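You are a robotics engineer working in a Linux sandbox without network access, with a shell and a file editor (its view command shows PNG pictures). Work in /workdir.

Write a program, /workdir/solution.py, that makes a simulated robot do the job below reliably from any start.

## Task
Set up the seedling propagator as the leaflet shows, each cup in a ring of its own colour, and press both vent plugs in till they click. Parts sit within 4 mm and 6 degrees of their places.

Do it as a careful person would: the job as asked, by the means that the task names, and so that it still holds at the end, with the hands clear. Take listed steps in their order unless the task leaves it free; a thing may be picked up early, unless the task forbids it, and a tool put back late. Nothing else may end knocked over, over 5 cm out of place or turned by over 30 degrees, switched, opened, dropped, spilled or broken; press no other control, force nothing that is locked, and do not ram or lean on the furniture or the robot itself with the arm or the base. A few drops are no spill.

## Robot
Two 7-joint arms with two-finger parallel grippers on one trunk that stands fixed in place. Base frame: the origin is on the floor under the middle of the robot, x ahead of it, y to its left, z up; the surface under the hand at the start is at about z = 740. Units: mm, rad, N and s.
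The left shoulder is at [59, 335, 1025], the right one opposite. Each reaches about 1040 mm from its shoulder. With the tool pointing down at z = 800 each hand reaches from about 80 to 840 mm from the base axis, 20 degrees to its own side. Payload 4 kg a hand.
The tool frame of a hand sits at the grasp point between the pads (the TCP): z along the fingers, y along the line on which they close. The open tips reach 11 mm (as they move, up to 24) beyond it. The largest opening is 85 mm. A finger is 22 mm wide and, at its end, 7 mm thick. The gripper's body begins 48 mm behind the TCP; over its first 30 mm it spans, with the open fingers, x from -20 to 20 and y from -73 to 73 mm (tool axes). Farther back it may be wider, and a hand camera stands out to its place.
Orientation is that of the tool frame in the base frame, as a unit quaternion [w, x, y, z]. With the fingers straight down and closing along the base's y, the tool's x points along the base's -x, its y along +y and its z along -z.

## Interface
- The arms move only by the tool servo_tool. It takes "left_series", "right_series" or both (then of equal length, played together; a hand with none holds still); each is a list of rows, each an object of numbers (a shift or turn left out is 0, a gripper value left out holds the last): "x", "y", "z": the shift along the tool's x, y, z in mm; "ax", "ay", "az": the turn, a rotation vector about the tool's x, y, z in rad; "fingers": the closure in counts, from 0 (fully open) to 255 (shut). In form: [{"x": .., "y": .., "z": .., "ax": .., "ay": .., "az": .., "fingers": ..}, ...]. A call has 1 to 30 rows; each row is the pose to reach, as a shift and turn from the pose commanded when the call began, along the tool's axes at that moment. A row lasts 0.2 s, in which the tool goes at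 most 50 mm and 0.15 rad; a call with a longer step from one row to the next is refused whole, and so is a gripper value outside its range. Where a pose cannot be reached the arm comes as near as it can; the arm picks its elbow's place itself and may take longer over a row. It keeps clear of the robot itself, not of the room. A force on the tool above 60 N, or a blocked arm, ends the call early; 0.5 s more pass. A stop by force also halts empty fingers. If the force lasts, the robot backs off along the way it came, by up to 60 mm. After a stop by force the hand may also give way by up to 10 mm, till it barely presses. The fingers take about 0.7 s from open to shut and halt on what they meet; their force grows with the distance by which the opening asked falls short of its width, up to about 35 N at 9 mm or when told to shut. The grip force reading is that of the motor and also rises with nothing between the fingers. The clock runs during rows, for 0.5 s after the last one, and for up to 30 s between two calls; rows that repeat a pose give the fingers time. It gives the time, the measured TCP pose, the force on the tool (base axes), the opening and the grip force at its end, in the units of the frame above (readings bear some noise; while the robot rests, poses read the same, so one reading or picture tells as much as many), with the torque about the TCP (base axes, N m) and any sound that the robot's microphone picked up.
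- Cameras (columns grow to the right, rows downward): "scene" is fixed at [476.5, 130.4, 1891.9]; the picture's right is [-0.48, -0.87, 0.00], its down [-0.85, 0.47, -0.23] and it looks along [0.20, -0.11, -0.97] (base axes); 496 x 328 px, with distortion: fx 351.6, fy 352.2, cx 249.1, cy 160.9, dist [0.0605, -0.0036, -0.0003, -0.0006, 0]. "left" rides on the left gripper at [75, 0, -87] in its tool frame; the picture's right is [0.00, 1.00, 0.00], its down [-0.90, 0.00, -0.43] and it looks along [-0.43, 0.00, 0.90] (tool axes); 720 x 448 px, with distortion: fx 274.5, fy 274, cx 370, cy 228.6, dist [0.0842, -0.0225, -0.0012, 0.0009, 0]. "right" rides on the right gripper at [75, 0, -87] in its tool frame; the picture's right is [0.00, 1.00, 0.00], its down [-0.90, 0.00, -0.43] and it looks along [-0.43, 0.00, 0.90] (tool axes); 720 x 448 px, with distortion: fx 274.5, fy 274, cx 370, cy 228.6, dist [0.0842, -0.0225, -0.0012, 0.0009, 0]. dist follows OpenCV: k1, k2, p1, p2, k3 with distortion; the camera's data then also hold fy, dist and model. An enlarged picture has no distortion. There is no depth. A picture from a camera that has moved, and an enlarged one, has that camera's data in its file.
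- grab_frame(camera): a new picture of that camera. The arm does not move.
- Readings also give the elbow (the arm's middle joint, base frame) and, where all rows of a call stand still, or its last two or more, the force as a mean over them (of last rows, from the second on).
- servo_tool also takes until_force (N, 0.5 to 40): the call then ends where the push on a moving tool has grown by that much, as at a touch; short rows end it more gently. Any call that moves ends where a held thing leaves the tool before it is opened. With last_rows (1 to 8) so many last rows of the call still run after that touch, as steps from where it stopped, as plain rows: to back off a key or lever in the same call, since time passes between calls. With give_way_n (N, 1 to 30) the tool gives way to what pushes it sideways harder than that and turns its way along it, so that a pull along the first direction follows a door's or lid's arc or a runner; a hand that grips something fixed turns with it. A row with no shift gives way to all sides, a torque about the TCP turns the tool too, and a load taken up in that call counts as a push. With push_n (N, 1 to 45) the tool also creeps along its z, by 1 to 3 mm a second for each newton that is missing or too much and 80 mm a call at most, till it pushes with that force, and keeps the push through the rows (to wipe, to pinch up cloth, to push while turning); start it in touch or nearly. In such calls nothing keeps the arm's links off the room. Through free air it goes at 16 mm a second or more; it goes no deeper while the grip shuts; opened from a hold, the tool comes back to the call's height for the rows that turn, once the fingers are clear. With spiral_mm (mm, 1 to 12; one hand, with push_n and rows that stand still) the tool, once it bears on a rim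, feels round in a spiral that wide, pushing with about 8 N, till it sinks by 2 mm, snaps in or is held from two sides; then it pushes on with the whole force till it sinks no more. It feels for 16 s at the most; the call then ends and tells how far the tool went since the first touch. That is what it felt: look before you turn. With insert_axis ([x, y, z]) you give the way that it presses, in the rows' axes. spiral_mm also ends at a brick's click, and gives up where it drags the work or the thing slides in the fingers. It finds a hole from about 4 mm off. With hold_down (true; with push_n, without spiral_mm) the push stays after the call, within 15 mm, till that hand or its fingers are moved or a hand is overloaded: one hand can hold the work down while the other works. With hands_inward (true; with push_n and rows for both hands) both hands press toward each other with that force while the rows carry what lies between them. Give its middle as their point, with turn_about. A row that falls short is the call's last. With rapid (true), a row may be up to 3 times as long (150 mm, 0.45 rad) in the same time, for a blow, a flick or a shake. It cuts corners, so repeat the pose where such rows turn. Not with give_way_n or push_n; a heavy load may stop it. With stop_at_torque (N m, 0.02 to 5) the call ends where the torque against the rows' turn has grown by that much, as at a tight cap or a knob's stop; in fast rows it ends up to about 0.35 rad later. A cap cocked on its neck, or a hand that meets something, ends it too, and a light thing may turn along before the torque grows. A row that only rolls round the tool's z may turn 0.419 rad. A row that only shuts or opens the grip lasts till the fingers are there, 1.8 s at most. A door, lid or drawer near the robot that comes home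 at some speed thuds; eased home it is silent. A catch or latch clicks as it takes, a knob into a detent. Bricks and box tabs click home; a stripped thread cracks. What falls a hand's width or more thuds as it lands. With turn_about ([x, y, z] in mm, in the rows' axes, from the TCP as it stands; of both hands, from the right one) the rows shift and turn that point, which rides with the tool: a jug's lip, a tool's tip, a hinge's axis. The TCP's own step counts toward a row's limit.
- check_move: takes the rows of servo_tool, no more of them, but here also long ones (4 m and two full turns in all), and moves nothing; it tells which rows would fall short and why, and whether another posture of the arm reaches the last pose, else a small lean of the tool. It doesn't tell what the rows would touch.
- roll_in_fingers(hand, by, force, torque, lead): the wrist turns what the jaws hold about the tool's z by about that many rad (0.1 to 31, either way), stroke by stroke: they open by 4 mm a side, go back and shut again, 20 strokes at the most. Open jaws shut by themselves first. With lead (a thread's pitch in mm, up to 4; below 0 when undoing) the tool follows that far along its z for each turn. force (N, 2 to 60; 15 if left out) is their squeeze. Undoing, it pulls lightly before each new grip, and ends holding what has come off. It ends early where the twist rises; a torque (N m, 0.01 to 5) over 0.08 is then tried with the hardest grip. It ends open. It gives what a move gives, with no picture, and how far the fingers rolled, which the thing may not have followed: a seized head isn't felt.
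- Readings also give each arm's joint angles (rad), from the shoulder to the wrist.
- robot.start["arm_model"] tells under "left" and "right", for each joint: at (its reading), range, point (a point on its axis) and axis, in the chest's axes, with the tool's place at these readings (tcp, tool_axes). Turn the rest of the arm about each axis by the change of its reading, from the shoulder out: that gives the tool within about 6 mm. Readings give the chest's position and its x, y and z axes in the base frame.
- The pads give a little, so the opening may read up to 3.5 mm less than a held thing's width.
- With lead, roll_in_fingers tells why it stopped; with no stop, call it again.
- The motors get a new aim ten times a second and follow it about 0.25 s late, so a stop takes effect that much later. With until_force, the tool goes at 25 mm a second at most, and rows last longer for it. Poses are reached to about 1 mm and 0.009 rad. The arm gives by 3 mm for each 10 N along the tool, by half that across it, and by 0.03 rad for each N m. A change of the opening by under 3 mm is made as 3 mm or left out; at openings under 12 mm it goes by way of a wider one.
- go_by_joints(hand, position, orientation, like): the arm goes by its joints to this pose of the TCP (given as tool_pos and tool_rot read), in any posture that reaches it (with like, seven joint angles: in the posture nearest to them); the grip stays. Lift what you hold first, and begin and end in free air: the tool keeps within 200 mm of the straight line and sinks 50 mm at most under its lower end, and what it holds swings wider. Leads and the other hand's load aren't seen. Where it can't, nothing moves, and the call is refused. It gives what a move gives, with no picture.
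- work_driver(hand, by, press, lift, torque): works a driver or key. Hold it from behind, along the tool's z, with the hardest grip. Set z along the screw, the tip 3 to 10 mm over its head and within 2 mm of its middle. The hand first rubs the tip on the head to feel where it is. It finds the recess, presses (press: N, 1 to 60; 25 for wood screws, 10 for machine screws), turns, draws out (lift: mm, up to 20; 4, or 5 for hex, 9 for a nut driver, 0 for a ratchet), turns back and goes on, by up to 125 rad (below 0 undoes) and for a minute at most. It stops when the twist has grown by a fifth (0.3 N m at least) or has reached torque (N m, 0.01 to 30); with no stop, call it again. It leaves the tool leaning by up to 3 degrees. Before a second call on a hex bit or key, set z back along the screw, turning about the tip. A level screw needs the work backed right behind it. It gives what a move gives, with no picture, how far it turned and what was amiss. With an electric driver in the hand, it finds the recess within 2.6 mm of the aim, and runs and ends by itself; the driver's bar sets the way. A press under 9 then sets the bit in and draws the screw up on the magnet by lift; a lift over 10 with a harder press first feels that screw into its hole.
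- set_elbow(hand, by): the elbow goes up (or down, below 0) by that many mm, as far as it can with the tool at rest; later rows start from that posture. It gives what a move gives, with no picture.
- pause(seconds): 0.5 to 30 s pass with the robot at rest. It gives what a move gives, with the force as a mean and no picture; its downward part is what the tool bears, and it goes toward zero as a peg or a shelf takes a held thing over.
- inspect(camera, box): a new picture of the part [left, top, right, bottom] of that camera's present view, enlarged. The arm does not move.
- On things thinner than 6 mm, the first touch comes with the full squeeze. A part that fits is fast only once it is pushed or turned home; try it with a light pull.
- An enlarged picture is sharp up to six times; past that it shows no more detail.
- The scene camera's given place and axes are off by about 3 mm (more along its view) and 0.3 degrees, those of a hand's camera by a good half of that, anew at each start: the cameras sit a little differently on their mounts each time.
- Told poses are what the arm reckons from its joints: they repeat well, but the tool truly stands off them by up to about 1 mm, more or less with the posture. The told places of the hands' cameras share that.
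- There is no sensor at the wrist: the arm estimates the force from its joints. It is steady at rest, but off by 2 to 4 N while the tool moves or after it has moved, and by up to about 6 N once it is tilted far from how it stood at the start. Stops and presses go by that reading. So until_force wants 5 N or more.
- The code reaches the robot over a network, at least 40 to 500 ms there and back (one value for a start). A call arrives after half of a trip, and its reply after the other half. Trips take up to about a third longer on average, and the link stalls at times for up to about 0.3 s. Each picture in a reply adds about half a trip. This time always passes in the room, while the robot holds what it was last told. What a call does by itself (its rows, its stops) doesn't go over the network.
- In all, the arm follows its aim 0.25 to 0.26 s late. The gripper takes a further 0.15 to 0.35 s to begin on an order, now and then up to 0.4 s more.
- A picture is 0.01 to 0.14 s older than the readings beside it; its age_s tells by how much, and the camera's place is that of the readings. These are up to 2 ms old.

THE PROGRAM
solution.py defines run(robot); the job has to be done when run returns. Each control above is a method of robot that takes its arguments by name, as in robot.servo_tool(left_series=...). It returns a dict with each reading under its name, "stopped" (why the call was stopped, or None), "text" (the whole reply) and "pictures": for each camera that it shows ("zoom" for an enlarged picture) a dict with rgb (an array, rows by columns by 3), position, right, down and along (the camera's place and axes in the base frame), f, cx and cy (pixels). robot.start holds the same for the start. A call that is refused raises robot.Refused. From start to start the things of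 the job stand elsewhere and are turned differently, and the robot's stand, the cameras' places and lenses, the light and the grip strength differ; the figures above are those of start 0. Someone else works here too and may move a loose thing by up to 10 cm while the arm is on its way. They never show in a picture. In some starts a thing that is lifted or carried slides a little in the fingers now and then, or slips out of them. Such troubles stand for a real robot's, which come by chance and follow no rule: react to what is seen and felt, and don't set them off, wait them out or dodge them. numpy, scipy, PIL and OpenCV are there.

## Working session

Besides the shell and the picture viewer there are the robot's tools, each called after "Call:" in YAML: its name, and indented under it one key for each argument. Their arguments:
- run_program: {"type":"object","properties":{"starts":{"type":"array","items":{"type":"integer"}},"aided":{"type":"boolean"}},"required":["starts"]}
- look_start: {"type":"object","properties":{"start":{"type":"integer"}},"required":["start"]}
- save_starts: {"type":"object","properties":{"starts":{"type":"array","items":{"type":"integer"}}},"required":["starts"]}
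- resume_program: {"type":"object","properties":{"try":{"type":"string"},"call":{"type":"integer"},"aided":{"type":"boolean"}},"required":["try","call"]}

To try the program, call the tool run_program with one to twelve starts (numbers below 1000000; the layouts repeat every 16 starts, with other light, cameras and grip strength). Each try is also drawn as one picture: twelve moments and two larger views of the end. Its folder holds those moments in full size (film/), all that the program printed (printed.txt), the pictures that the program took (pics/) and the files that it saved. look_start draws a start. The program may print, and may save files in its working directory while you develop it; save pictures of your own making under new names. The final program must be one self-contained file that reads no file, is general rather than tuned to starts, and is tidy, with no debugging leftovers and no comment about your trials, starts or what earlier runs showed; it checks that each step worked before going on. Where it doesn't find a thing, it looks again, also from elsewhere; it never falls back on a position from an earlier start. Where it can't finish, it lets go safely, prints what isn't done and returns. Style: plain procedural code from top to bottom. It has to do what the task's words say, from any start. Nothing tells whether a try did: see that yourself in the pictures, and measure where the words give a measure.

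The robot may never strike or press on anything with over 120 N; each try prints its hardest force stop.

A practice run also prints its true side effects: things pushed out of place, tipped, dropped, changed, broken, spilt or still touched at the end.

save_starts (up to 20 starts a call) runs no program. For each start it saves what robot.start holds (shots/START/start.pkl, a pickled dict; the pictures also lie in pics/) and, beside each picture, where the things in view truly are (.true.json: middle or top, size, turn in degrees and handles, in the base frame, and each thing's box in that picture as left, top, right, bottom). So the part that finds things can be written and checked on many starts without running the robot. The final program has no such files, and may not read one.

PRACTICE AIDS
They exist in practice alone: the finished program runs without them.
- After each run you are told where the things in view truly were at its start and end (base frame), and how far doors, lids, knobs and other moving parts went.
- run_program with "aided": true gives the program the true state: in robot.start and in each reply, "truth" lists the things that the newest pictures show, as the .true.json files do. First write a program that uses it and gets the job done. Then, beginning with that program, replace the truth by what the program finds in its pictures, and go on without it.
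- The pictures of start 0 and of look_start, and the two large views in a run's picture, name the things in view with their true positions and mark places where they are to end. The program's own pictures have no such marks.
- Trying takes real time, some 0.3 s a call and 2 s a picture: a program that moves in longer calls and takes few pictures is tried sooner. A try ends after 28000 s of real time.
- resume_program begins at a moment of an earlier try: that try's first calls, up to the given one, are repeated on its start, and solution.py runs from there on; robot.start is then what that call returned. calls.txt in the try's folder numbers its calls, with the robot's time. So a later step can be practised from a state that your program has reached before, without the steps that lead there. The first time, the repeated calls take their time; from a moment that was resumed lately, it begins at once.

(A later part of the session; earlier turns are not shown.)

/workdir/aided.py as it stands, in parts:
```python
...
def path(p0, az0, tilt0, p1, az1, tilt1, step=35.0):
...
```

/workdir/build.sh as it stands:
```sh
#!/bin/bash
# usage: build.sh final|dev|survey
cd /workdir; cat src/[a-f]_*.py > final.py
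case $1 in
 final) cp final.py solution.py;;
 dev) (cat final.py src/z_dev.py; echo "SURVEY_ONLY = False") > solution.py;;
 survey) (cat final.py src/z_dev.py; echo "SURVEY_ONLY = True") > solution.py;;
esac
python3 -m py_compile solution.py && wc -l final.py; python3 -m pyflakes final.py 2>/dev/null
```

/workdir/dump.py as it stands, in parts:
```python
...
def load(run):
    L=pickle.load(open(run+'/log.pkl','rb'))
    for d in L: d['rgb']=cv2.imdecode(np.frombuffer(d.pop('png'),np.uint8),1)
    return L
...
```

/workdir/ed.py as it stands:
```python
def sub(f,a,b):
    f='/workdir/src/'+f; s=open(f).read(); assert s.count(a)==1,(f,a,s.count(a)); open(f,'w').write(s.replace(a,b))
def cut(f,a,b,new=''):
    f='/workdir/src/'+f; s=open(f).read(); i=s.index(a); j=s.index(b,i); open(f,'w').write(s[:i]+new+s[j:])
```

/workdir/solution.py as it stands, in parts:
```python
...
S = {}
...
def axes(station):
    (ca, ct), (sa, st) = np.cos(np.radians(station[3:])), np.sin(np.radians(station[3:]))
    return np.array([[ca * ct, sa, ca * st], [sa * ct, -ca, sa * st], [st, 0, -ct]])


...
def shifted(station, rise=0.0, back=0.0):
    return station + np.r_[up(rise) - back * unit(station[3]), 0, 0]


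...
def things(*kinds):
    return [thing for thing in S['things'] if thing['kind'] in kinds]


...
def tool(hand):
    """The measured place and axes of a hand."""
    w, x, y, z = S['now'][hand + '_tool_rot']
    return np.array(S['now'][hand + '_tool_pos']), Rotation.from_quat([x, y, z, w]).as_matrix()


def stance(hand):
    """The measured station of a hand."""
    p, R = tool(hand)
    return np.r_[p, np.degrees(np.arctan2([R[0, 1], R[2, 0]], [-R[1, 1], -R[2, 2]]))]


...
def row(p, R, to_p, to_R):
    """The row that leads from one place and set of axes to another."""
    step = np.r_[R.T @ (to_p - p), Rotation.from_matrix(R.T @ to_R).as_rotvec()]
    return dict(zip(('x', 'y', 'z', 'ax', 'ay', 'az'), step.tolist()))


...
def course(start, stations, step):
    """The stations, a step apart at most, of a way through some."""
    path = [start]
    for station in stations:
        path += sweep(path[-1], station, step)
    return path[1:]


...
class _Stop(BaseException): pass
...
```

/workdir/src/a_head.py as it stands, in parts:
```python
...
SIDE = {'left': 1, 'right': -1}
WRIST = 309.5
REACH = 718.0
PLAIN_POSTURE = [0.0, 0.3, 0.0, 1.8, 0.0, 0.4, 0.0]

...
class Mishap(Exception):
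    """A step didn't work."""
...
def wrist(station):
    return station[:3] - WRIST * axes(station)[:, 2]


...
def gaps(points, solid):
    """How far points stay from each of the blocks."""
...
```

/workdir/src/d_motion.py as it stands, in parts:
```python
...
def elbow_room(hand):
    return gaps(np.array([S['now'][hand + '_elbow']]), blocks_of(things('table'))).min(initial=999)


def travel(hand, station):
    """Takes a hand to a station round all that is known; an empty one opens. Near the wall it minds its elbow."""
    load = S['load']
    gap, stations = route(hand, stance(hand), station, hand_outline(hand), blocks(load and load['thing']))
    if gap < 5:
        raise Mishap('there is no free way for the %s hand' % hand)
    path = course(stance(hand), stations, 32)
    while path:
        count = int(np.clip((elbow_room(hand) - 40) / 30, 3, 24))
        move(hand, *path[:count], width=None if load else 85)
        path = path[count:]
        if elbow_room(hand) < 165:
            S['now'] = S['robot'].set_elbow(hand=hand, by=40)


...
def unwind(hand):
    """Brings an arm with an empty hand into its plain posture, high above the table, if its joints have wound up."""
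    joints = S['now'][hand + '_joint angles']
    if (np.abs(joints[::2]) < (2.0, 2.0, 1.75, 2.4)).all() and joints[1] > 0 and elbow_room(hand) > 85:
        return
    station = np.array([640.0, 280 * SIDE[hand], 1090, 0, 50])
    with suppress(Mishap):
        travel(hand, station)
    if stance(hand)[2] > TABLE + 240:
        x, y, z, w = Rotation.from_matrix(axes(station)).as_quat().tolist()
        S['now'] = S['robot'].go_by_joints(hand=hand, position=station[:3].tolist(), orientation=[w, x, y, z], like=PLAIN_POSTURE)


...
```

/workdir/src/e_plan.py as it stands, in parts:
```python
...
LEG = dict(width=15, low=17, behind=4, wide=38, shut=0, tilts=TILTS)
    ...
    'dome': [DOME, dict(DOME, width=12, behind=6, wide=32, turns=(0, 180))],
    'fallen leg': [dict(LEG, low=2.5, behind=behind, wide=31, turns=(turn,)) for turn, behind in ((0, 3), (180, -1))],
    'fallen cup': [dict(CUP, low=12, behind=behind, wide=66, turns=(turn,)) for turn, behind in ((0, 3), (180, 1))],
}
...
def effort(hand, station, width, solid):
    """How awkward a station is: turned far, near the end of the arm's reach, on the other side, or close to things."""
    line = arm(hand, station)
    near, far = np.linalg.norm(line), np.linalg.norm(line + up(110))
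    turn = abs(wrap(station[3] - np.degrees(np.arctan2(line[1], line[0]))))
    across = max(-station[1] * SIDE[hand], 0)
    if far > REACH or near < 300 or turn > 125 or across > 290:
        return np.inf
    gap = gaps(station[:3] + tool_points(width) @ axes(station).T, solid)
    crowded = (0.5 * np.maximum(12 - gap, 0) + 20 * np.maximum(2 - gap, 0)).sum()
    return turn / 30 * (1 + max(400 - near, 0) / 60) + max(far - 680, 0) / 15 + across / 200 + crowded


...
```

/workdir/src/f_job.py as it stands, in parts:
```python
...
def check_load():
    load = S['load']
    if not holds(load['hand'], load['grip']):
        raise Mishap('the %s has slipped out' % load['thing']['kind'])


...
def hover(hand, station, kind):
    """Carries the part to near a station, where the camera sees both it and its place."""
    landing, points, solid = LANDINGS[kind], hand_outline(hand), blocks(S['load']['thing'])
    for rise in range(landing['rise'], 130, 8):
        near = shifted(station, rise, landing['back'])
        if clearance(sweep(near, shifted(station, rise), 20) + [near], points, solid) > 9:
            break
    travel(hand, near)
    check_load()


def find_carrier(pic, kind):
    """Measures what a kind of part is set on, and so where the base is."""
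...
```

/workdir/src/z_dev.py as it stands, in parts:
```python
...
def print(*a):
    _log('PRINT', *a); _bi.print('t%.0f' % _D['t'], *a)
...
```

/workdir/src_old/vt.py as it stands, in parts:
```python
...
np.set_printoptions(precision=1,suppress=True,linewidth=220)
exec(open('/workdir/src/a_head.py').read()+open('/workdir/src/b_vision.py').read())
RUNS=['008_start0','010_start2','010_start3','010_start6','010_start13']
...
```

```bash
cd /workdir; grep -n "" runs/043_start1015/log.txt | grep -v "    fit" | sed -n '20,112p' | cut -c1-215 | grep -v " pic " | head -75
```

```text
20:STOCK table [895. -85. -90.   0.] 0.00; leaflet [970.  -77.5 -98.    0. ] 0.00; base [822.5 -92.5 -90.    0. ] 0.00; deck [ 910. -480. -162.    0.] 0.88; dome [ 867.5  277.5 -165.     0. ] 0.90; leg [592.5 -37.5 
93:PLAN leg [570. 155.   0.   0.] -> [885.    6.5 -90.    4. ] effort 6.7 right [40.7 50. ] [41.1 50. ] 15 0.1s
94:  #20 62 examine/examine/travel/move r [534.6, 124.9, 890.7] F[2.1, -0.4, -0.6] w85.1 el[143, -44, 1322] q[1.3, 0.8, 0.8, 2.0, 0.8, -0.5, -1.1]  
98:    EXAMINED True leg None [569.6 153.6   0.    0. ] 0.95
99:  #22 66 pick/move r [557.8, 143.3, 816.2] F[2.4, 0.2, 0.8] w38.1 el[168, 8, 1249] q[1.3, 1.0, 0.8, 1.9, 0.6, -0.6, -1.1]  
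100:  #23 68 pick/feel_down/feel_down/move r [558.1, 143.4, 781.4] F[2.4, -0.6, 1.9] w37.7 el[170, 29, 1215] q[1.3, 1.1, 0.8, 1.9, 0.5, -0.7, -1.1]  
101:    FELT10 short 0.2 miss [0.4 0. ] 
104:  #25 70 pick/fingers r [558.1, 143.4, 781.5] F[2.3, -0.5, 2.0] w14.8 el[170, 29, 1215] q[1.3, 1.1, 0.8, 1.9, 0.5, -0.7, -1.1]  
105:  #26 71 pick/move r [557.8, 142.9, 806.0] F[1.6, 0.7, -1.9] w14.8 el[168, 16, 1238] q[1.3, 1.0, 0.8, 1.9, 0.6, -0.6, -1.1]  
106:  #27 75 aim/hover/travel/move r [835.2, -36.8, 835.0] F[1.0, 0.1, 1.1] w14.8 el[395, -145, 1200] q[0.5, 1.1, 0.7, 1.2, 1.4, -0.8, -1.5]  
112:  #29 76 lower/move r [873.0, -6.2, 834.8] F[1.2, -0.9, 1.3] w14.8 el[409, -141, 1165] q[0.5, 1.2, 0.7, 1.0, 1.5, -0.7, -1.7]  
113:  #30 78 lower/feel_down/feel_down/move r [874.3, -7.0, 797.7] F[0.8, 0.3, 0.8] w14.8 el[418, -143, 1144] q[0.5, 1.3, 0.6, 1.0, 1.4, -0.7, -1.7]  
114:    FELT10 short 0.2 miss [ 0.8 -0.5] leg true off [ 0.5 -1. ] yaw 0 z 16 tilt 0
115:  #31 80 seek_seat/touch_down/settle/move r [873.1, -6.9, 797.3] F[0.2, 1.1, 2.0] w14.8 el[416, -142, 1145] q[0.5, 1.3, 0.6, 1.0, 1.4, -0.7, -1.6]  
116:  #32 81 touch_down/feel_down/feel_down/move r [874.2, -6.6, 785.5] F[2.1, 0.9, 2.2] w14.8 el[420, -145, 1135] q[0.5, 1.3, 0.6, 1.0, 1.4, -0.7, -1.6]  
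117:    FELT3 short 1.0 miss [ 0.7 -0.1] leg true off [ 0.5 -1. ] yaw 0 z 4 tilt 0
118:  #33 82 let_go/fingers r [874.0, -6.4, 784.0] F[3.9, 0.7, -0.7] w23.3 el[420, -145, 1135] q[0.5, 1.3, 0.6, 1.0, 1.4, -0.7, -1.6]  
119:  #34 84 let_go/move r [873.4, -5.9, 854.8] F[3.6, 1.1, 1.3] w23.3 el[407, -147, 1177] q[0.5, 1.2, 0.7, 1.0, 1.5, -0.7, -1.7]  
120:  #35 86 seated/travel/move r [851.3, -26.9, 895.7] F[1.5, 1.8, -0.8] w85.1 el[385, -145, 1217] q[0.5, 1.1, 0.7, 1.1, 1.5, -0.8, -1.7]  
126:PLAN leg [677.5   0.    0.    0. ] -> [ 888.2 -193.4  -89.6    4. ] effort 7.5 right [26.3 35. ] [-10.9  35. ] 15 0.1s
127:  #37 89 examine/examine/travel/move r [642.1, -17.6, 893.0] F[1.3, -1.4, -1.0] w85.1 el[218, -70, 1316] q[1.0, 0.8, 0.9, 1.7, 1.8, -0.6, -2.1]  
131:    EXAMINED True leg None [678.6  -1.5   0.    0. ] 1.00
132:  #39 93 pick/move r [671.0, -5.4, 819.2] F[2.7, 0.5, 0.0] w38.1 el[266, -53, 1266] q[1.0, 0.9, 0.8, 1.6, 1.6, -0.5, -2.0]  
133:  #40 95 pick/feel_down/feel_down/move r [670.5, -5.3, 783.4] F[0.0, 1.4, 2.1] w38.1 el[281, -49, 1248] q[0.9, 1.0, 0.7, 1.6, 1.5, -0.5, -1.8]  
134:    FELT10 short 0.0 miss [-0.   0.2] 
137:  #42 96 pick/fingers r [670.4, -5.4, 783.6] F[0.2, 1.6, 2.5] w14.8 el[281, -50, 1248] q[0.9, 1.0, 0.7, 1.6, 1.5, -0.5, -1.8]  
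138:  #43 98 pick/move r [670.3, -5.3, 809.0] F[1.3, 0.4, 0.3] w14.8 el[272, -56, 1263] q[0.9, 1.0, 0.8, 1.6, 1.6, -0.5, -1.9]  
139:  #44 101 aim/hover/travel/move r [828.2, -181.2, 838.8] F[2.2, -1.0, 0.6] w14.8 el[355, -63, 1160] q[0.8, 1.2, 1.2, 1.2, 2.0, -0.7, -3.0]  
145:  #46 103 lower/move r [870.5, -189.5, 838.3] F[0.3, 0.7, 0.3] w14.8 el[394, -77, 1065] q[0.7, 1.5, 1.6, 0.9, 1.6, -1.1, -3.1]  [('right hand out of reach, approached as far as the arm can', 'row 2 (row 2: joint
146:  #47 104 lower/feel_down/feel_down/move r [872.5, -189.2, 829.1] F[2.3, -0.7, 1.4] w14.8 el[393, -76, 1069] q[0.7, 1.5, 1.6, 0.9, 1.6, -1.0, -3.1]  [('right hand out of reach, approached as far as the arm can',
147:PRINT Looking again, as the right hand did not get through: it fell short
148:  #48 105 withdraw/travel/move r [872.0, -190.3, 847.7] F[1.6, -0.7, 0.4] w14.8 el[393, -78, 1080] q[0.7, 1.4, 1.6, 0.9, 1.7, -1.1, -3.1]  [('right hand out of reach, approached as far as the arm can', 'row 1 (r
149:PRINT Setting the part down where it is: the right hand did not get through: it fell short
150:  #49 108 withdraw/feel_down/feel_down/move r [872.1, -189.7, 794.7] F[3.3, 1.9, 2.2] w14.8 el[393, -72, 1049] q[0.7, 1.5, 1.5, 1.0, 1.6, -1.0, -3.0] stopped in row 7 (right hand): the force on the tool changed 
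151:    FELT10 short 11.1 miss [0.1 0.6] leg true off [-5.5  1. ] yaw 0 z 11 tilt 0
152:  #50 110 withdraw/let_go/fingers r [872.2, -189.8, 794.6] F[3.6, 1.9, 1.6] w23.3 el[393, -74, 1048] q[0.7, 1.5, 1.5, 1.0, 1.6, -1.0, -3.0]  
153:  #51 111 withdraw/let_go/move r [871.7, -187.9, 865.0] F[3.7, 1.2, 1.1] w23.3 el[392, -79, 1091] q[0.7, 1.4, 1.6, 0.9, 1.7, -1.1, -3.1]  
154:  #52 112 withdraw/fingers r [871.6, -187.9, 864.5] F[3.8, 1.7, 0.2] w31.1 el[391, -79, 1091] q[0.7, 1.4, 1.6, 0.9, 1.7, -1.1, -3.0]  
155:  #53 113 withdraw/move r [871.6, -187.6, 864.3] F[3.4, 1.5, 0.1] w31.1 el[391, -79, 1091] q[0.7, 1.4, 1.6, 0.9, 1.7, -1.1, -3.0]  [('right hand out of reach, approached as far as the arm can', 'row 1 (row 1: jo
156:  #54 118 park/unwind/travel/move r [640.2, -279.4, 1090.5] F[1.6, -0.3, 1.5] w85.1 el[205, -35, 1286] q[1.2, 0.9, 1.9, 1.9, 1.6, -1.1, -2.1]  
157:  #55 123 survey/get_ready/park/unwind r [640.1, -279.9, 1090.0] F[3.0, 0.1, -0.8] w85.1 el[129, -310, 1440] q[0.4, 0.2, 0.3, 1.9, 0.3, 0.2, -0.4]  
158:  #56 126 get_ready/park/travel/move r [500.5, -390.6, 1081.2] F[1.9, -0.4, -1.7] w85.1 el[168, -341, 1431] q[-0.1, 0.3, 0.1, 1.4, -0.0, 1.4, 0.2]  
159:  #57 128 survey/travel/move l [523.2, 352.8, 1019.7] F[1.1, -0.6, 1.4] w85.1 el[147, 306, 1435] q[0.3, 0.2, 0.5, 1.8, -0.2, 0.9, 0.2]  
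161:  #59 131 survey/travel/move l [754.9, 353.4, 1050.4] F[-2.7, -2.6, 0.8] w85.1 el[248, 314, 1400] q[0.1, 0.5, 0.2, 1.6, -0.5, 0.3, 0.5]  
163:  #61 134 survey/travel/move l [573.8, 61.7, 1021.2] F[-1.1, -2.4, 1.9] w85.1 el[140, 157, 1400] q[1.2, 0.5, 0.8, 1.6, -0.1, 0.7, -0.4]  
165:  #63 138 get_ready/park/travel/move l [499.7, 390.4, 1081.2] F[-0.3, -1.3, 1.2] w85.1 el[178, 278, 1425] q[0.5, 0.3, 0.8, 1.5, -0.3, 1.4, 0.4]  
166:  #64 139 survey/travel/move r [523.2, -347.1, 1019.3] F[3.4, -1.2, 0.3] w85.1 el[143, -334, 1437] q[0.0, 0.2, 0.1, 1.8, -0.0, 0.9, 0.1]  
168:  #66 142 survey/travel/move r [754.1, -348.0, 1050.3] F[0.6, 2.7, 0.9] w85.1 el[247, -343, 1402] q[-0.0, 0.5, 0.0, 1.6, -0.1, 0.3, 0.2]  
170:  #68 145 survey/travel/move r [607.8, -109.9, 1024.7] F[1.8, -0.3, 2.6] w85.1 el[172, -213, 1412] q[0.8, 0.4, 0.4, 1.6, 0.2, 0.6, -0.6]  
171:  #69 147 survey/travel/move r [573.9, -56.3, 1020.3] F[2.1, 1.3, 0.5] w85.1 el[164, -197, 1410] q[0.9, 0.4, 0.4, 1.6, 0.2, 0.7, -0.7]  
173:STOCK table [890.  -92.5 -90.    0. ] 0.00; leaflet [970. -70. -98.   0.] 0.00; base [822.5 -92.5 -90.    0. ] 0.00; leg [885.    6.5 -90.    4. ] 0; deck [ 907.5 -480.  -162.     0. ] 0.92; dome [ 867.5  275.  
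174:PLAN leg [ 895.  -197.5    0.     4. ] -> [ 885.  -191.5  -90.     4. ] effort 27.0 left [-40.8  65. ] [-40.7  65. ] 15 0.1s
175:PLAN leg [ 895.  -197.5    0.     4. ] -> [ 885.  -191.5  -90.     4. ] effort 27.0 left [-40.8  65. ] [-40.7  65. ] 15 0.1s
176:PLAN leg [655. 295.   0.   0.] -> [760.    6.5 -90.    4. ] effort 8.0 left [-3.5 35. ] [ 6.6 35. ] 15 0.2s
177:  #71 173 get_ready/park/travel/move r [499.7, -390.4, 1079.0] F[1.9, -0.9, 0.2] w85.1 el[170, -311, 1430] q[0.2, 0.3, 0.5, 1.5, -0.2, 1.4, 0.3]  
178:  #72 176 examine/examine/travel/move l [615.9, 297.2, 892.9] F[0.1, -1.7, 0.9] w85.1 el[252, 307, 1399] q[0.1, 0.5, 0.1, 2.0, -1.0, 0.1, 1.0]  
182:    EXAMINED True leg None [655. 292.   0.   0.] 1.00
183:  #74 180 pick/move l [646.0, 293.2, 819.5] F[0.4, -0.9, 0.8] w38.1 el[329, 378, 1345] q[-0.2, 0.7, -0.3, 2.0, -0.9, -0.2, 1.0]  
184:  #75 182 pick/feel_down/feel_down/move l [646.7, 292.0, 782.9] F[-1.9, -0.6, -0.6] w38.1 el[358, 396, 1314] q[-0.2, 0.8, -0.4, 2.0, -0.8, -0.3, 0.9]  
185:    FELT10 short -0.5 miss [ 0.7 -0.6] 
188:  #77 184 pick/fingers l [646.7, 292.1, 783.1] F[-1.8, -0.4, -0.2] w14.8 el[358, 397, 1315] q[-0.2, 0.8, -0.4, 2.0, -0.8, -0.3, 0.9]  
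189:  #78 185 pick/move l [646.3, 292.0, 808.7] F[-0.8, -1.2, -1.2] w14.8 el[337, 381, 1336] q[-0.2, 0.7, -0.3, 2.0, -0.8, -0.3, 0.9]  
190:  #79 189 aim/hover/travel/move l [699.9, -0.4, 836.2] F[-0.3, -0.5, 0.2] w14.8 el[229, -11, 1204] q[1.1, 1.1, 1.0, 1.3, -0.8, 0.6, -0.2]  
196:  #81 190 lower/move l [753.6, 3.1, 836.2] F[-0.2, -2.1, -0.1] w14.8 el[275, 4, 1179] q[1.0, 1.2, 1.0, 1.1, -0.8, 0.7, -0.3]  
197:  #82 192 lower/feel_down/feel_down/move l [753.9, 4.9, 799.2] F[0.1, -2.1, 1.0] w14.8 el[283, 0, 1161] q[1.0, 1.2, 1.0, 1.2, -0.8, 0.6, -0.3]  
198:    FELT10 short 0.1 miss [0.3 0.9] leg true off [0.5 1. ] yaw 0 z 15 tilt 0
199:  #83 193 seek_seat/touch_down/settle/move l [753.2, 3.6, 799.5] F[0.2, -2.3, 0.9] w14.8 el[281, 0, 1161] q[1.0, 1.2, 1.0, 1.2, -0.8, 0.6, -0.3]  
200:  #84 195 touch_down/feel_down/feel_down/move l [753.4, 3.4, 787.5] F[0.3, -2.4, 2.5] w14.8 el[285, 0, 1157] q[1.0, 1.2, 1.0, 1.2, -0.8, 0.6, -0.3]  
201:    FELT3 short 1.4 miss [-0.2 -0.6] leg true off [0.5 0. ] yaw 0 z 4 tilt 0
202:  #85 196 let_go/fingers l [753.6, 3.8, 785.9] F[0.1, -2.4, 0.1] w23.3 el[286, 0, 1156] q[1.0, 1.2, 1.0, 1.2, -0.8, 0.6, -0.3]  
203:  #86 198 let_go/move l [753.8, 3.5, 856.9] F[0.1, -1.8, 0.0] w23.3 el[274, 6, 1188] q[1.0, 1.2, 1.1, 1.1, -0.8, 0.7, -0.3]  
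204:  #87 200 seated/travel/move l [723.2, 0.5, 896.0] F[-1.5, 0.2, -0.1] w85.1 el[242, 5, 1223] q[1.1, 1.1, 1.1, 1.2, -0.8, 0.8, -0.3]  
210:PLAN leg [ 895.  -197.5    0.     4. ] -> [ 886.6 -191.8  -90.     4. ] effort 26.0 left [-40.8  65. ] [-40.7  65. ] 15 0.1s
211:PLAN leg [592.5 -37.5   0.    0. ] -> [ 886.6 -191.8  -90.     4. ] effort 14.3 left [-32.2  65. ] [-40.7  65. ] 15 0.2s
212:  #89 204 examine/examine/travel/move l [549.3, -10.4, 887.9] F[0.1, -3.2, 2.3] w85.1 el[307, 180, 1331] q[0.6, 0.8, -0.1, 2.3, -0.1, -1.0, 0.1]  
```

```bash
cd /workdir; grep -c "fell short" runs/0[2-4]*/log.txt runs/0[34]*/printed.txt | grep -v ':0' | tr '\n' ' '; echo; grep -l "upper arm\|forearm\|something outside" runs/*/log.txt runs/*/printed.txt | tr '\n' ' '; echo; python3 - <<'EOF'
import json,glob,numpy as np
for f in sorted(glob.glob('/workdir/runs/042_start1009/pics/*_*.json')):
    d=json.load(open(f)); n=int(f.split('/')[-1][:3])
    if 'true' in f or 'scene' in f: continue
    if 150<n<440: print(n,f.split('_')[-1][0],np.round(d['position']).astype(int).tolist(),end='; ')
EOF
echo; grep -v "servo_tool\|grab_frame" runs/042_start1009/calls.txt | tr '\n' ';'
```

```text
runs/024_start111/log.txt:12 runs/025_start111/log.txt:5 runs/025_start112/log.txt:3 runs/025_start115/log.txt:3 runs/025_start117/log.txt:4 runs/025_start121/log.txt:3 runs/025_start124/log.txt:1 runs/032_start202/log.txt:13 runs/032_start297/log.txt:12 runs/043_start1015/log.txt:2 runs/032_start202/printed.txt:13 runs/032_start297/printed.txt:12 runs/042_start1015/printed.txt:2 runs/043_start1015/printed.txt:2 
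runs/010_start6/log.txt runs/020_start52/log.txt runs/025_start115/log.txt runs/020_start52/printed.txt runs/025_start115/printed.txt runs/042_start1009/printed.txt 
153 r [594, -58, 1133]; 157 r [701, -44, 998]; 159 r [845, -304, 1010]; 162 r [911, -322, 885]; 169 r [709, -45, 953]; 177 r [699, -46, 1048]; 180 r [565, -357, 1023]; 183 r [593, -358, 914]; 190 r [766, -44, 1016]; 198 r [791, -43, 1032]; 204 l [661, -205, 1025]; 207 l [676, -230, 914]; 211 l [796, 81, 1018]; 219 l [803, 57, 1033]; 225 r [557, -260, 1023]; 228 r [588, -254, 913]; 233 r [797, -154, 1018]; 242 r [805, -130, 1032]; 250 r [538, -491, 1024]; 254 r [567, -500, 913]; 260 r [682, -63, 1018]; 267 r [709, -52, 1032]; 272 l [549, -33, 1024]; 275 l [574, -47, 914]; 282 l [519, 336, 1125]; 285 l [692, 337, 1165]; 287 l [543, 47, 1134]; 290 r [520, -365, 1124]; 293 r [690, -364, 1164]; 296 r [544, -74, 1133]; 308 l [520, 284, 1125]; 310 l [691, 285, 1165]; 312 l [544, -7, 1133]; 316 r [520, -417, 1124]; 319 r [690, -418, 1164]; 322 r [544, -126, 1132]; 334 l [570, 267, 1125]; 336 l [742, 267, 1164]; 338 l [595, -22, 1132]; 342 r [570, -434, 1125]; 345 r [741, -433, 1164]; 348 r [595, -143, 1132]; 360 l [601, 310, 1125]; 362 l [772, 311, 1164]; 364 l [626, 21, 1135]; 367 r [601, -391, 1124]; 370 r [771, -390, 1164]; 374 r [627, -102, 1132]; 377 r [534, -245, 942]; 392 l [571, 353, 1125]; 394 l [741, 354, 1164]; 396 l [596, 62, 1134]; 399 r [570, -348, 1125]; 402 r [740, -349, 1164]; 405 r [595, -59, 1133]; 409 r [672, -421, 1023]; 412 r [701, -426, 913]; 418 r [684, 43, 1017]; 425 r [710, 30, 1032]; 427 r [667, -319, 1024]; 431 r [694, -318, 913]; 437 r [699, -149, 1016]; 
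210 412.0 s set_elbow;212 415.7 s set_elbow;264 525.3 s set_elbow;267 531.7 s go_by_joints;288 586.7 s set_elbow;291 593.0 s go_by_joints;312 646.7 s set_elbow;315 652.5 s go_by_joints;389 818.3 s set_elbow;
```

View /workdir/runs/042_start1009/film.png

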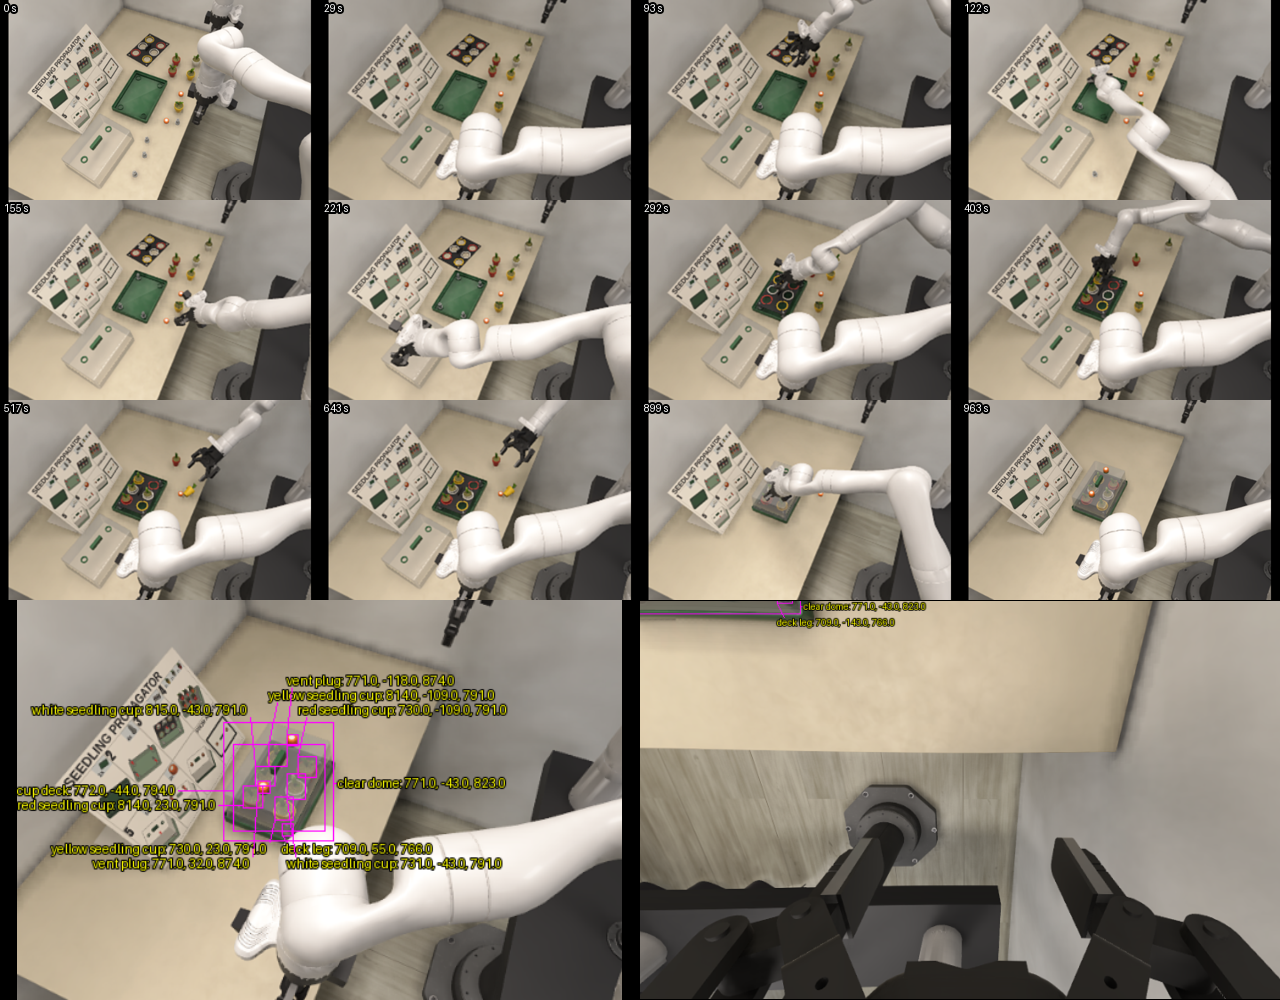

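```bash
cd /workdir; sed -n 258,268p runs/042_start1009/calls.txt | tr '\n' ';'; echo; cat > src/x_chk.py <<'EOF'

def _run(robot):
    S.update(robot=robot, now=robot.start, things=[], tint={}, lens={}, load=None, heard='', wary=False, tried=[], empty=[], surveys=0)
    S['now'] = robot.pause(seconds=0.5); hand = 'right'
    take = np.array([670.5, -5.3, 783.4, 26.3, 35]); put = np.array([872.5, -189.5, 786, -10.9, 35])
    def chk(stations):
        p, R = tool(hand); t0 = _time.time()
        r = robot._r.check_move(right_series=[row(p, R, s[:3], axes(s)) for s in stations])
        print({k: v for k, v in r.items() if k not in ('truth', 'pictures') and not k.startswith(('left_', 'right_t', 'right_f', 'right_w', 'right_g', 'chest'))}, round(_time.time() - t0, 1))
    way = [shifted(take, 110, 30), take, shifted(take, 110), shifted(put, 110, 50), shifted(put, 50, 50), shifted(put, 50), put]
    chk(way)
    chk(course(stance(hand), way, 45)[:30])
    chk(way[:3])
EOF
./build.sh dev; cat src/x_chk.py >> solution.py
```

```text
258 496.6 s servo_tool;259 496.7 s grab_frame;260 517.3 s servo_tool;261 518.1 s servo_tool;262 519.9 s servo_tool;263 521.3 s servo_tool;264 525.3 s set_elbow;265 527.6 s servo_tool;266 529.0 s servo_tool;267 531.7 s go_by_joints;268 534.3 s servo_tool;
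1298 final.py
```

Call:
resume_program:
  try: "043_start1015"
  call: 36
  aided: false

```text
start 1015: the program ran to its end; ended at 87 s after 4 calls; force stops 0; side effects: none; picture: runs/044_start1015/film.png
truly, at the start (base frame, mm): deck leg middle [655.0, 290.0, 762.0], turned 28.0 degrees; deck leg middle [592.0, -39.0, 762.0], turned -129.0 degrees; deck leg middle [677.0, -2.0, 762.0], turned -81.0 degrees; deck leg middle [569.0, 153.0, 762.0], turned -140.0 degrees; cup deck middle [908.0, -483.0, 756.0], turned -163.0 degrees; red seedling cup middle [634.0, -153.0, 782.0], turned 150.0 degrees; white seedling cup middle [669.0, -251.0, 782.0], turned 43.0 degrees; yellow seedling cup middle [597.0, -476.0, 782.0], turned 117.0 degrees; yellow seedling cup middle [767.0, -292.0, 782.0], turned -1.0 degrees; white seedling cup middle [621.0, -353.0, 782.0], turned -61.0 degrees; red seedling cup middle [701.0, -388.0, 782.0], turned -132.0 degrees; clear dome middle [867.0, 274.0, 805.0], turned 15.0 degrees; vent plug middle [706.0, 74.0, 749.0], turned 66.0 degrees; vent plug middle [699.0, 122.0, 749.0], turned -1.0 degrees
truly, at the end (base frame, mm): deck leg middle [655.0, 290.0, 762.0], turned 28.0 degrees; deck leg middle [592.0, -39.0, 762.0], turned -129.0 degrees; deck leg middle [677.0, -2.0, 762.0], turned -81.0 degrees; deck leg middle [886.0, 3.0, 767.0], turned -140.0 degrees; cup deck middle [908.0, -483.0, 756.0], turned -163.0 degrees; red seedling cup middle [634.0, -153.0, 782.0], turned 150.0 degrees; white seedling cup middle [669.0, -251.0, 782.0], turned 43.0 degrees; yellow seedling cup middle [597.0, -476.0, 782.0], turned 117.0 degrees; yellow seedling cup middle [767.0, -292.0, 782.0],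 turned -1.0 degrees; white seedling cup middle [621.0, -353.0, 782.0], turned -61.0 degrees; red seedling cup middle [701.0, -388.0, 782.0], turned -132.0 degrees; clear dome middle [867.0, 274.0, 805.0], turned 15.0 degrees; vent plug middle [706.0, 74.0, 749.0], turned 66.0 degrees; vent plug middle [699.0, 122.0, 749.0], turned -1.0 degrees; propagator base middle [823.0, -95.0, 755.0], turned -90.0 degrees; leaflet middle [1059.0, -96.0, 873.0], turned -97.0 degrees
t87 {'stopped': None, 'text': 'every row is in reach', 'every row is in reach': ''} 0.3
t87 {'stopped': None, 'text': 'every row is in reach', 'every row is in reach': ''} 0.1
t87 {'stopped': None, 'text': 'every row is in reach', 'every row is in reach': ''} 0.1
t87 calls 1 elbow-wall 1000000000 lens {} cpu 1
```

```bash
cd /workdir; cat > src/t48.py <<'EOF'
import re,glob,numpy as np,pickle
R=[];E=[]
for f in sorted(glob.glob('/workdir/runs/03[2-6]*/log.txt')+glob.glob('/workdir/runs/04[13]*/log.txt')):
    last={'l':None,'r':None}; cur=None; el=None; ty=None
    for l in open(f):
        if l.startswith('STOCK'): ty=float(re.search(r'table \[\s*([-\d.]+)\s+([-\d.]+)',l)[2])
        if l.startswith('PLAN') and 'effort' in l: plan=l.split('effort')[1].strip()[:48]; kind=l.split('[')[0][5:]
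        m=re.match(r'  #(\d+) (\d+) (\S+) ([lr]) (\[.*?\]) F.* el(\[.*?\]) q(\[.*?\])',l)
        if not m: continue
        h=m[4]; q=np.array(eval(m[7])); tag=m[3]; e=eval(m[6])
        if 'examine' in tag and (cur is None or cur['state']!='ex'):
            cur=dict(f=f[14:26],n=int(m[1]),h=h,q0=last[h],state='ex',mx=np.zeros(7),plan=plan,kind=kind); R.append(cur)
        elif cur and 'examine' not in tag: cur['state']='go'
        if cur and 'examine' in tag: cur['qv']=q
        if cur and h==cur['h'] and not re.search('survey|park|unwind',tag): cur['mx']=np.maximum(cur['mx'],abs(q))
        if h=='r' and ty is not None:
            if el is not None: E.append((e[1]-ty+605,el[1]-ty+605,f[14:26],int(m[1]),tag,plan if 'survey' not in tag else ''))
            el=e
        last[h]=q
R=[r for r in R if r['q0'] is not None and '202' not in r['f'] and '297' not in r['f']]
print(len(R)); mx=np.array([r['mx'] for r in R]); q0=np.abs([r['q0'] for r in R])
for j in (2,4,6): print('q%d'%(j+1),'max pct',np.percentile(mx[:,j],[50,90,97,99,100]),'start',np.percentile(q0[:,j],[50,80,90,97]))
for r in sorted(R,key=lambda r:-max(r['mx'][4],r['mx'][6]))[:12]: print(r['f'],r['n'],r['h'],r['kind'],r['q0'][[2,4,5,6]],r['qv'][[2,4,5,6]],r['mx'][[2,4,6]],r['plan'])
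for t5,t7 in ((1.75,2.4),(1.3,1.6),(1.1,1.4),(0.9,1.2)):
    ok=(q0[:,4]<t5)&(q0[:,6]<t7); print(t5,t7,'unwinds',round(1-ok.mean(),2),'worst rest',mx[ok][:,4].max(),mx[ok][:,6].max())
print(); 
for e in sorted(E)[:10]: print(*e)
EOF
python3 src/t48.py; python3 -c "
import pickle,glob
d=pickle.load(open(glob.glob('/workdir/shots/*/start.pkl')[0],'rb')); print(d['arm_model']['right']['range'])"
```

```text
652
q3 max pct [0.6   1.1   1.3   1.449 1.6  ] start [0.5 0.9 1.1 1.2]
q5 max pct [0.5   1.3   2.    2.349 2.9  ] start [0.3 0.6 0.8 1.2]
q7 max pct [0.8   1.6   2.    2.549 3.1  ] start [0.5   0.8   1.1   1.447]
043_start101 37 r leg  [ 0.7  1.5 -0.8 -1.7] [ 0.9  1.8 -0.6 -2.1] [1.6 2.  3.1] 7.5 right [26.3 35. ] [-10.9  35. ] 15 0.1s
041_start308 131 r leg  [-1.   0.4  1.4 -0.2] [-0.5  1.1  0.2 -1.1] [1.1 2.1 2.9] 9.2 right [15.5 30. ] [-9.9 30. ] 15 0.2s
043_start101 165 l fallen leg  [ 1.2 -0.4  1.4  0.5] [ 0.7 -2.7  1.2  2.6] [0.7 2.9 2.6] 10.9 left [-30.  65.] [-80.  65.] 15 5.7s
033_start262 37 r leg  [ 0.5  1.5 -0.9 -1.4] [ 1.2  1.9 -1.  -2.8] [1.2 1.9 2.8] 9.2 right [20. 30.] [-3.8 30. ] 15 0.1s
036_start152 540 l leg  [ 1.1 -0.4  1.4  0.5] [ 0.8 -2.6  0.8  2.4] [0.8 2.8 2.4] 6.2 left [ 0.2 55. ] [-42.1  55. ] 15 0.1s
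043_start101 253 l leg  [ 1.1 -0.4  1.4  0.5] [ 0.5 -2.3  1.2  2.7] [0.5 2.7 2.8] 45.4 right [-1.3 35. ] [ 0.7 35. ] 15 0.1s
043_start101 297 l leg  [ 1.  -0.3  1.4  0.5] [ 0.4 -2.3  1.2  2.7] [0.4 2.5 2.8] 39.0 left [-40.8  60. ] [-84.7  60. ] 15 0.1s
035_start145 210 l dome  [ 0.3  1.8  0.4 -2.4] [-0.5  2.6  0.3 -2.4] [0.5 2.7 2.5] 6.8 left [-6. 55.] [-3. 55.] 60 0.0s
032_start231 20 r leg  [-0.4  0.6  0.8 -1. ] [-0.5  2.4  0.5 -2.3] [0.6 2.6 2.4] 6.8 right [40.6 50. ] [40.9 50. ] 15 0.2s
043_start101 364 l leg  [ 1.2 -0.4  1.4  0.6] [ 0.6 -2.3  1.3  2.6] [0.6 2.3 2.6] 45.0 right [-1.4 35. ] [ 0.5 35. ] 15 0.1s
035_start145 171 l dome  [-0.3  0.9  0.7 -1.2] [-0.7  0.7  0.6 -0.4] [0.7 1.8 2.4] 5.8 left [-6. 35.] [-3. 35.] 60 0.0s
036_start152 618 r yellow cup  [ 1.3 -0.4  1.5  0.6] [ 0.8 -2.   0.4  1.9] [0.8 2.4 2.1] 9.1 right [-3.5 40. ] [72.2 40. ] 45 0.1s
1.75 2.4 unwinds 0.0 worst rest 2.9 3.1
1.3 1.6 unwinds 0.03 worst rest 2.9 2.9
1.1 1.4 unwinds 0.08 worst rest 2.9 2.9
0.9 1.2 unwinds 0.13 worst rest 2.9 2.9

61.5 385.5 041_start306 173 aim/hover/travel/move 8.0 right [ 6.4 40. ] [68.8 40. ] 45 0.1s
79.5 61.5 041_start306 174 aim/hover/travel 8.0 right [ 6.4 40. ] [68.8 40. ] 45 0.1s
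91.5 91.5 032_start285 176 pick/fingers 12.8 right [-8.3 40. ] [30.7 40. ] 45 0.1s
91.5 143.5 032_start285 174 pick/feel_down/feel_down/move 12.8 right [-8.3 40. ] [30.7 40. ] 45 0.1s
105.5 91.5 032_start285 177 pick/move 12.8 right [-8.3 40. ] [30.7 40. ] 45 0.1s
107.5 79.5 041_start306 175 aim/hover/travel/move 8.0 right [ 6.4 40. ] [68.8 40. ] 45 0.1s
123.5 153.5 041_start313 186 pick/feel_down/feel_down/move 13.0 right [-4.5 40. ] [47.6 40. ] 45 0.1s
125.5 107.5 041_start306 176 aim/hover/travel 8.0 right [ 6.4 40. ] [68.8 40. ] 45 0.1s
125.5 202.5 032_start257 181 examine/examine/travel/move 4.4 right [-16.3  35. ] [21.6 35. ] 45 0.1s
126.5 347.5 032_start231 101 examine/examine/travel/move 4.9 right [18. 40.] [45.1 40. ] 6 2.2s
[[-3.05433, 3.05433], [-2.19911, 2.19911], [-3.05433, 3.05433], [0.03491, 2.53073], [-3.05433, 3.05433], [-2.04204, 2.04204], [-3.05433, 3.05433]]
```

```bash
cd /workdir; cp -r src src_bak_044; sed -n '/#173 /,/#177 /p' runs/041_start306/log.txt | cut -c1-190; python3 - <<'EOF'
import sys; sys.path.insert(0,'/workdir/src'); sys.path.insert(0,'/workdir')
from ed import *
sub('d_motion.py', "(2.0, 2.0, 1.75, 2.4)", "(2.0, 2.0, 1.3, 1.6)")
sub('d_motion.py', "count = int(np.clip((elbow_room(hand) - 40) / 30, 3, 24))", "count = int(np.clip((elbow_room(hand) - 70) / 42, 2, 24))")
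sub('d_motion.py', """        if elbow_room(hand) < 165:
            S['now'] = S['robot'].set_elbow(hand=hand, by=40)""", """        if elbow_room(hand) < 175:
            S['now'] = S['robot'].set_elbow(hand=hand, by=50)""")
sub('a_head.py', "WRIST = 309.5\n", "WRIST = 309.5\nFOREARM = 400.0\n")
sub('e_plan.py', '''near the end of the arm's reach, on the other side, or close to things."""''', '''near the end of the arm's reach, on the other side, or close to things.

    The elbow tends to line up behind the hand, so it needs room there.
    """''')
sub('e_plan.py', """    crowded = (0.5 * np.maximum(12 - gap, 0) + 20 * np.maximum(2 - gap, 0)).sum()
""", """    room = gaps(wrist(station)[None] - FOREARM * axes(station)[:, 2], solid).min()
    crowded = (0.5 * np.maximum(12 - gap, 0) + 20 * np.maximum(2 - gap, 0)).sum() + max(160 - room, 0) / 25
""")
sub('e_plan.py', """    'fallen leg': [dict(LEG, low=2.5, behind=behind, wide=31, turns=(turn,)) for turn, behind in ((0, 3), (180, -1))],
""", """    'fallen leg': [*[dict(LEG, low=2.5, behind=behind, wide=31, turns=(turn,)) for turn, behind in ((0, 3), (180, -1))],
                   dict(LEG, width=45, low=2.5, behind=4, wide=62, turns=(90, 270))],
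""")
sub('f_job.py', """    travel(hand, near)
    check_load()
""", """    travel(hand, near)
    check_load()
    if np.abs(S['now'][hand + '_joint angles'][4::2]).max() > 2.8:
        raise Mishap('the %s wrist is about to reach its end stop' % hand)
""")
EOF
cat > src/x_mid.py <<'EOF'

def unfold(hand): S['now'] = S['robot'].pause(seconds=0.5)
_advance = advance
def advance(kind):
    if kind == STOP_AT: raise _Stop('reached ' + kind)
    return _advance(kind)
STOP_AT = 'deck'
EOF
./build.sh dev; cat src/x_mid.py >> solution.py; grep -n grab_frame runs/042_start1015/calls.txt | awk '{print $2,$1}' | sed -n 30,62p | tr '\n' ';'
```

```text
  #173 325 aim/hover/travel/move r [735.3, -152.3, 904.4] F[-2.0, -3.3, -2.9] w44.8 el[392, -531, 1183] q[-0.5, 1.2, -1.3, 1.4, 1.1, 0.7, 0.0]  
  #174 326 aim/hover/travel r [734.9, -151.5, 904.6] F[-1.5, -3.2, -2.7] w44.8 el[384, -513, 1221] q[-0.5, 1.1, -1.2, 1.4, 0.9, 0.6, 0.1]  
  #175 327 aim/hover/travel/move r [776.4, -124.7, 903.3] F[-1.9, -2.4, -2.3] w44.8 el[433, -485, 1144] q[-0.4, 1.3, -1.4, 1.0, 0.8, 0.9, 0.6]  
  #176 329 aim/hover/travel r [775.9, -124.7, 903.6] F[-1.1, -1.5, -2.5] w44.8 el[423, -467, 1186] q[-0.3, 1.2, -1.1, 1.0, 0.5, 0.9, 0.8]  
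  #177 330 aim/hover/travel/move r [789.2, -118.9, 903.5] F[-2.3, -2.6, -0.2] w44.8 el[439, -450, 1162] q[-0.3, 1.3, -1.1, 0.8, 0.5, 1.0, 0.9]  
1306 final.py
299.3 163:163;305.0 166:166;307.9 168:168;312.2 171:171;338.3 173:173;344.1 176:176;351.5 181:181;362.2 189:189;374.9 195:195;377.8 197:197;381.3 199:199;387.2 202:202;390.1 204:204;394.3 207:207;422.6 210:210;425.5 212:212;429.0 214:214;434.7 217:217;437.6 219:219;441.8 222:222;471.3 225:225;474.2 227:227;477.7 229:229;483.0 232:232;485.9 234:234;489.4 236:236;519.5 239:239;522.4 241:241;525.9 243:243;531.2 246:246;534.1 248:248;537.6 250:250;568.7 253:253;
```

```bash
cd /workdir; python3 - <<'EOF'
import sys; sys.path.insert(0,'/workdir/src'); sys.path.insert(0,'/workdir')
from ed import *
sub('d_motion.py', "set_elbow(hand=hand, by=50)", "set_elbow(hand=hand, by=float(225 - elbow_room(hand)))")
EOF
./build.sh dev; cat src/x_mid.py >> solution.py
```

```text
1306 final.py
```

Call:
resume_program:
  try: "042_start1015"
  call: 207
  aided: true

```text
start 1015: the program ran to its end; ended at 1297 s after 319 calls; force stops 0; side effects: none; picture: runs/045_start1015/film.png
truly, at the start (base frame, mm): deck leg middle [655.0, 290.0, 762.0], turned 28.0 degrees; deck leg middle [592.0, -39.0, 762.0], turned -129.0 degrees; deck leg middle [677.0, -2.0, 762.0], turned -81.0 degrees; deck leg middle [569.0, 153.0, 762.0], turned -140.0 degrees; cup deck middle [908.0, -483.0, 756.0], turned -163.0 degrees; red seedling cup middle [634.0, -153.0, 782.0], turned 150.0 degrees; white seedling cup middle [669.0, -251.0, 782.0], turned 43.0 degrees; yellow seedling cup middle [597.0, -476.0, 782.0], turned 117.0 degrees; yellow seedling cup middle [767.0, -292.0, 782.0], turned -1.0 degrees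; white seedling cup middle [621.0, -353.0, 782.0], turned -61.0 degrees; red seedling cup middle [701.0, -388.0, 782.0], turned -132.0 degrees; clear dome middle [867.0, 274.0, 805.0], turned 15.0 degrees; vent plug middle [706.0, 74.0, 749.0], turned 66.0 degrees; vent plug middle [699.0, 122.0, 749.0], turned -1.0 degrees
truly, at the end (base frame, mm): deck leg middle [758.0, 3.0, 766.0], turned -32.0 degrees; deck leg middle [759.0, -194.0, 766.0], turned 165.0 degrees; deck leg middle [845.0, -205.0, 753.0], turned 35.0 degrees; deck leg middle [883.0, 3.0, 766.0], turned -130.0 degrees; cup deck middle [908.0, -483.0, 756.0], turned -163.0 degrees; red seedling cup middle [634.0, -153.0, 782.0], turned 150.0 degrees; white seedling cup middle [669.0, -251.0, 782.0], turned 43.0 degrees; yellow seedling cup middle [597.0, -476.0, 782.0], turned 117.0 degrees; yellow seedling cup middle [767.0, -292.0, 782.0], turned -1.0 degrees; white seedling cup middle [621.0, -353.0, 782.0], turned -61.0 degrees; red seedling cup middle [701.0, -388.0, 782.0], turned -132.0 degrees; clear dome middle [867.0, 274.0, 805.0], turned 15.0 degrees; vent plug middle [706.0, 74.0, 749.0], turned 66.0 degrees; vent plug middle [699.0, 122.0, 749.0], turned -1.0 degrees
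t548 Looking again, as no leg was found within reach
t582 Looking again, as no leg was found within reach
t632 Looking again, as no leg was found within reach
t682 Looking again, as no leg was found within reach
t732 Looking again, as no leg was found within reach
t782 Looking again, as no leg was found within reach
t831 Looking again, as no leg was found within reach
t882 Looking again, as no leg was found within reach
t931 Looking again, as no leg was found within reach
t980 Looking again, as no leg was found within reach
t1026 Looking again, as no leg was found within reach
t1073 Looking again, as no leg was found within reach
t1124 Looking again, as no leg was found within reach
t1174 Looking again, as no leg was found within reach
t1224 Looking again, as no leg was found within reach
t1297 Not done: 1 leg(s) not fitted, 1 deck(s) not fitted, 6 cup(s) not fitted, 1 dome(s) not fitted, 2 plug(s) not fitted
t1297 calls 319 elbow-wall 319 lens {'l': 1.015, 'r': 0.999} cpu 424 deck leg TILT 97 at [845.0, -205.0, 753.0]
```

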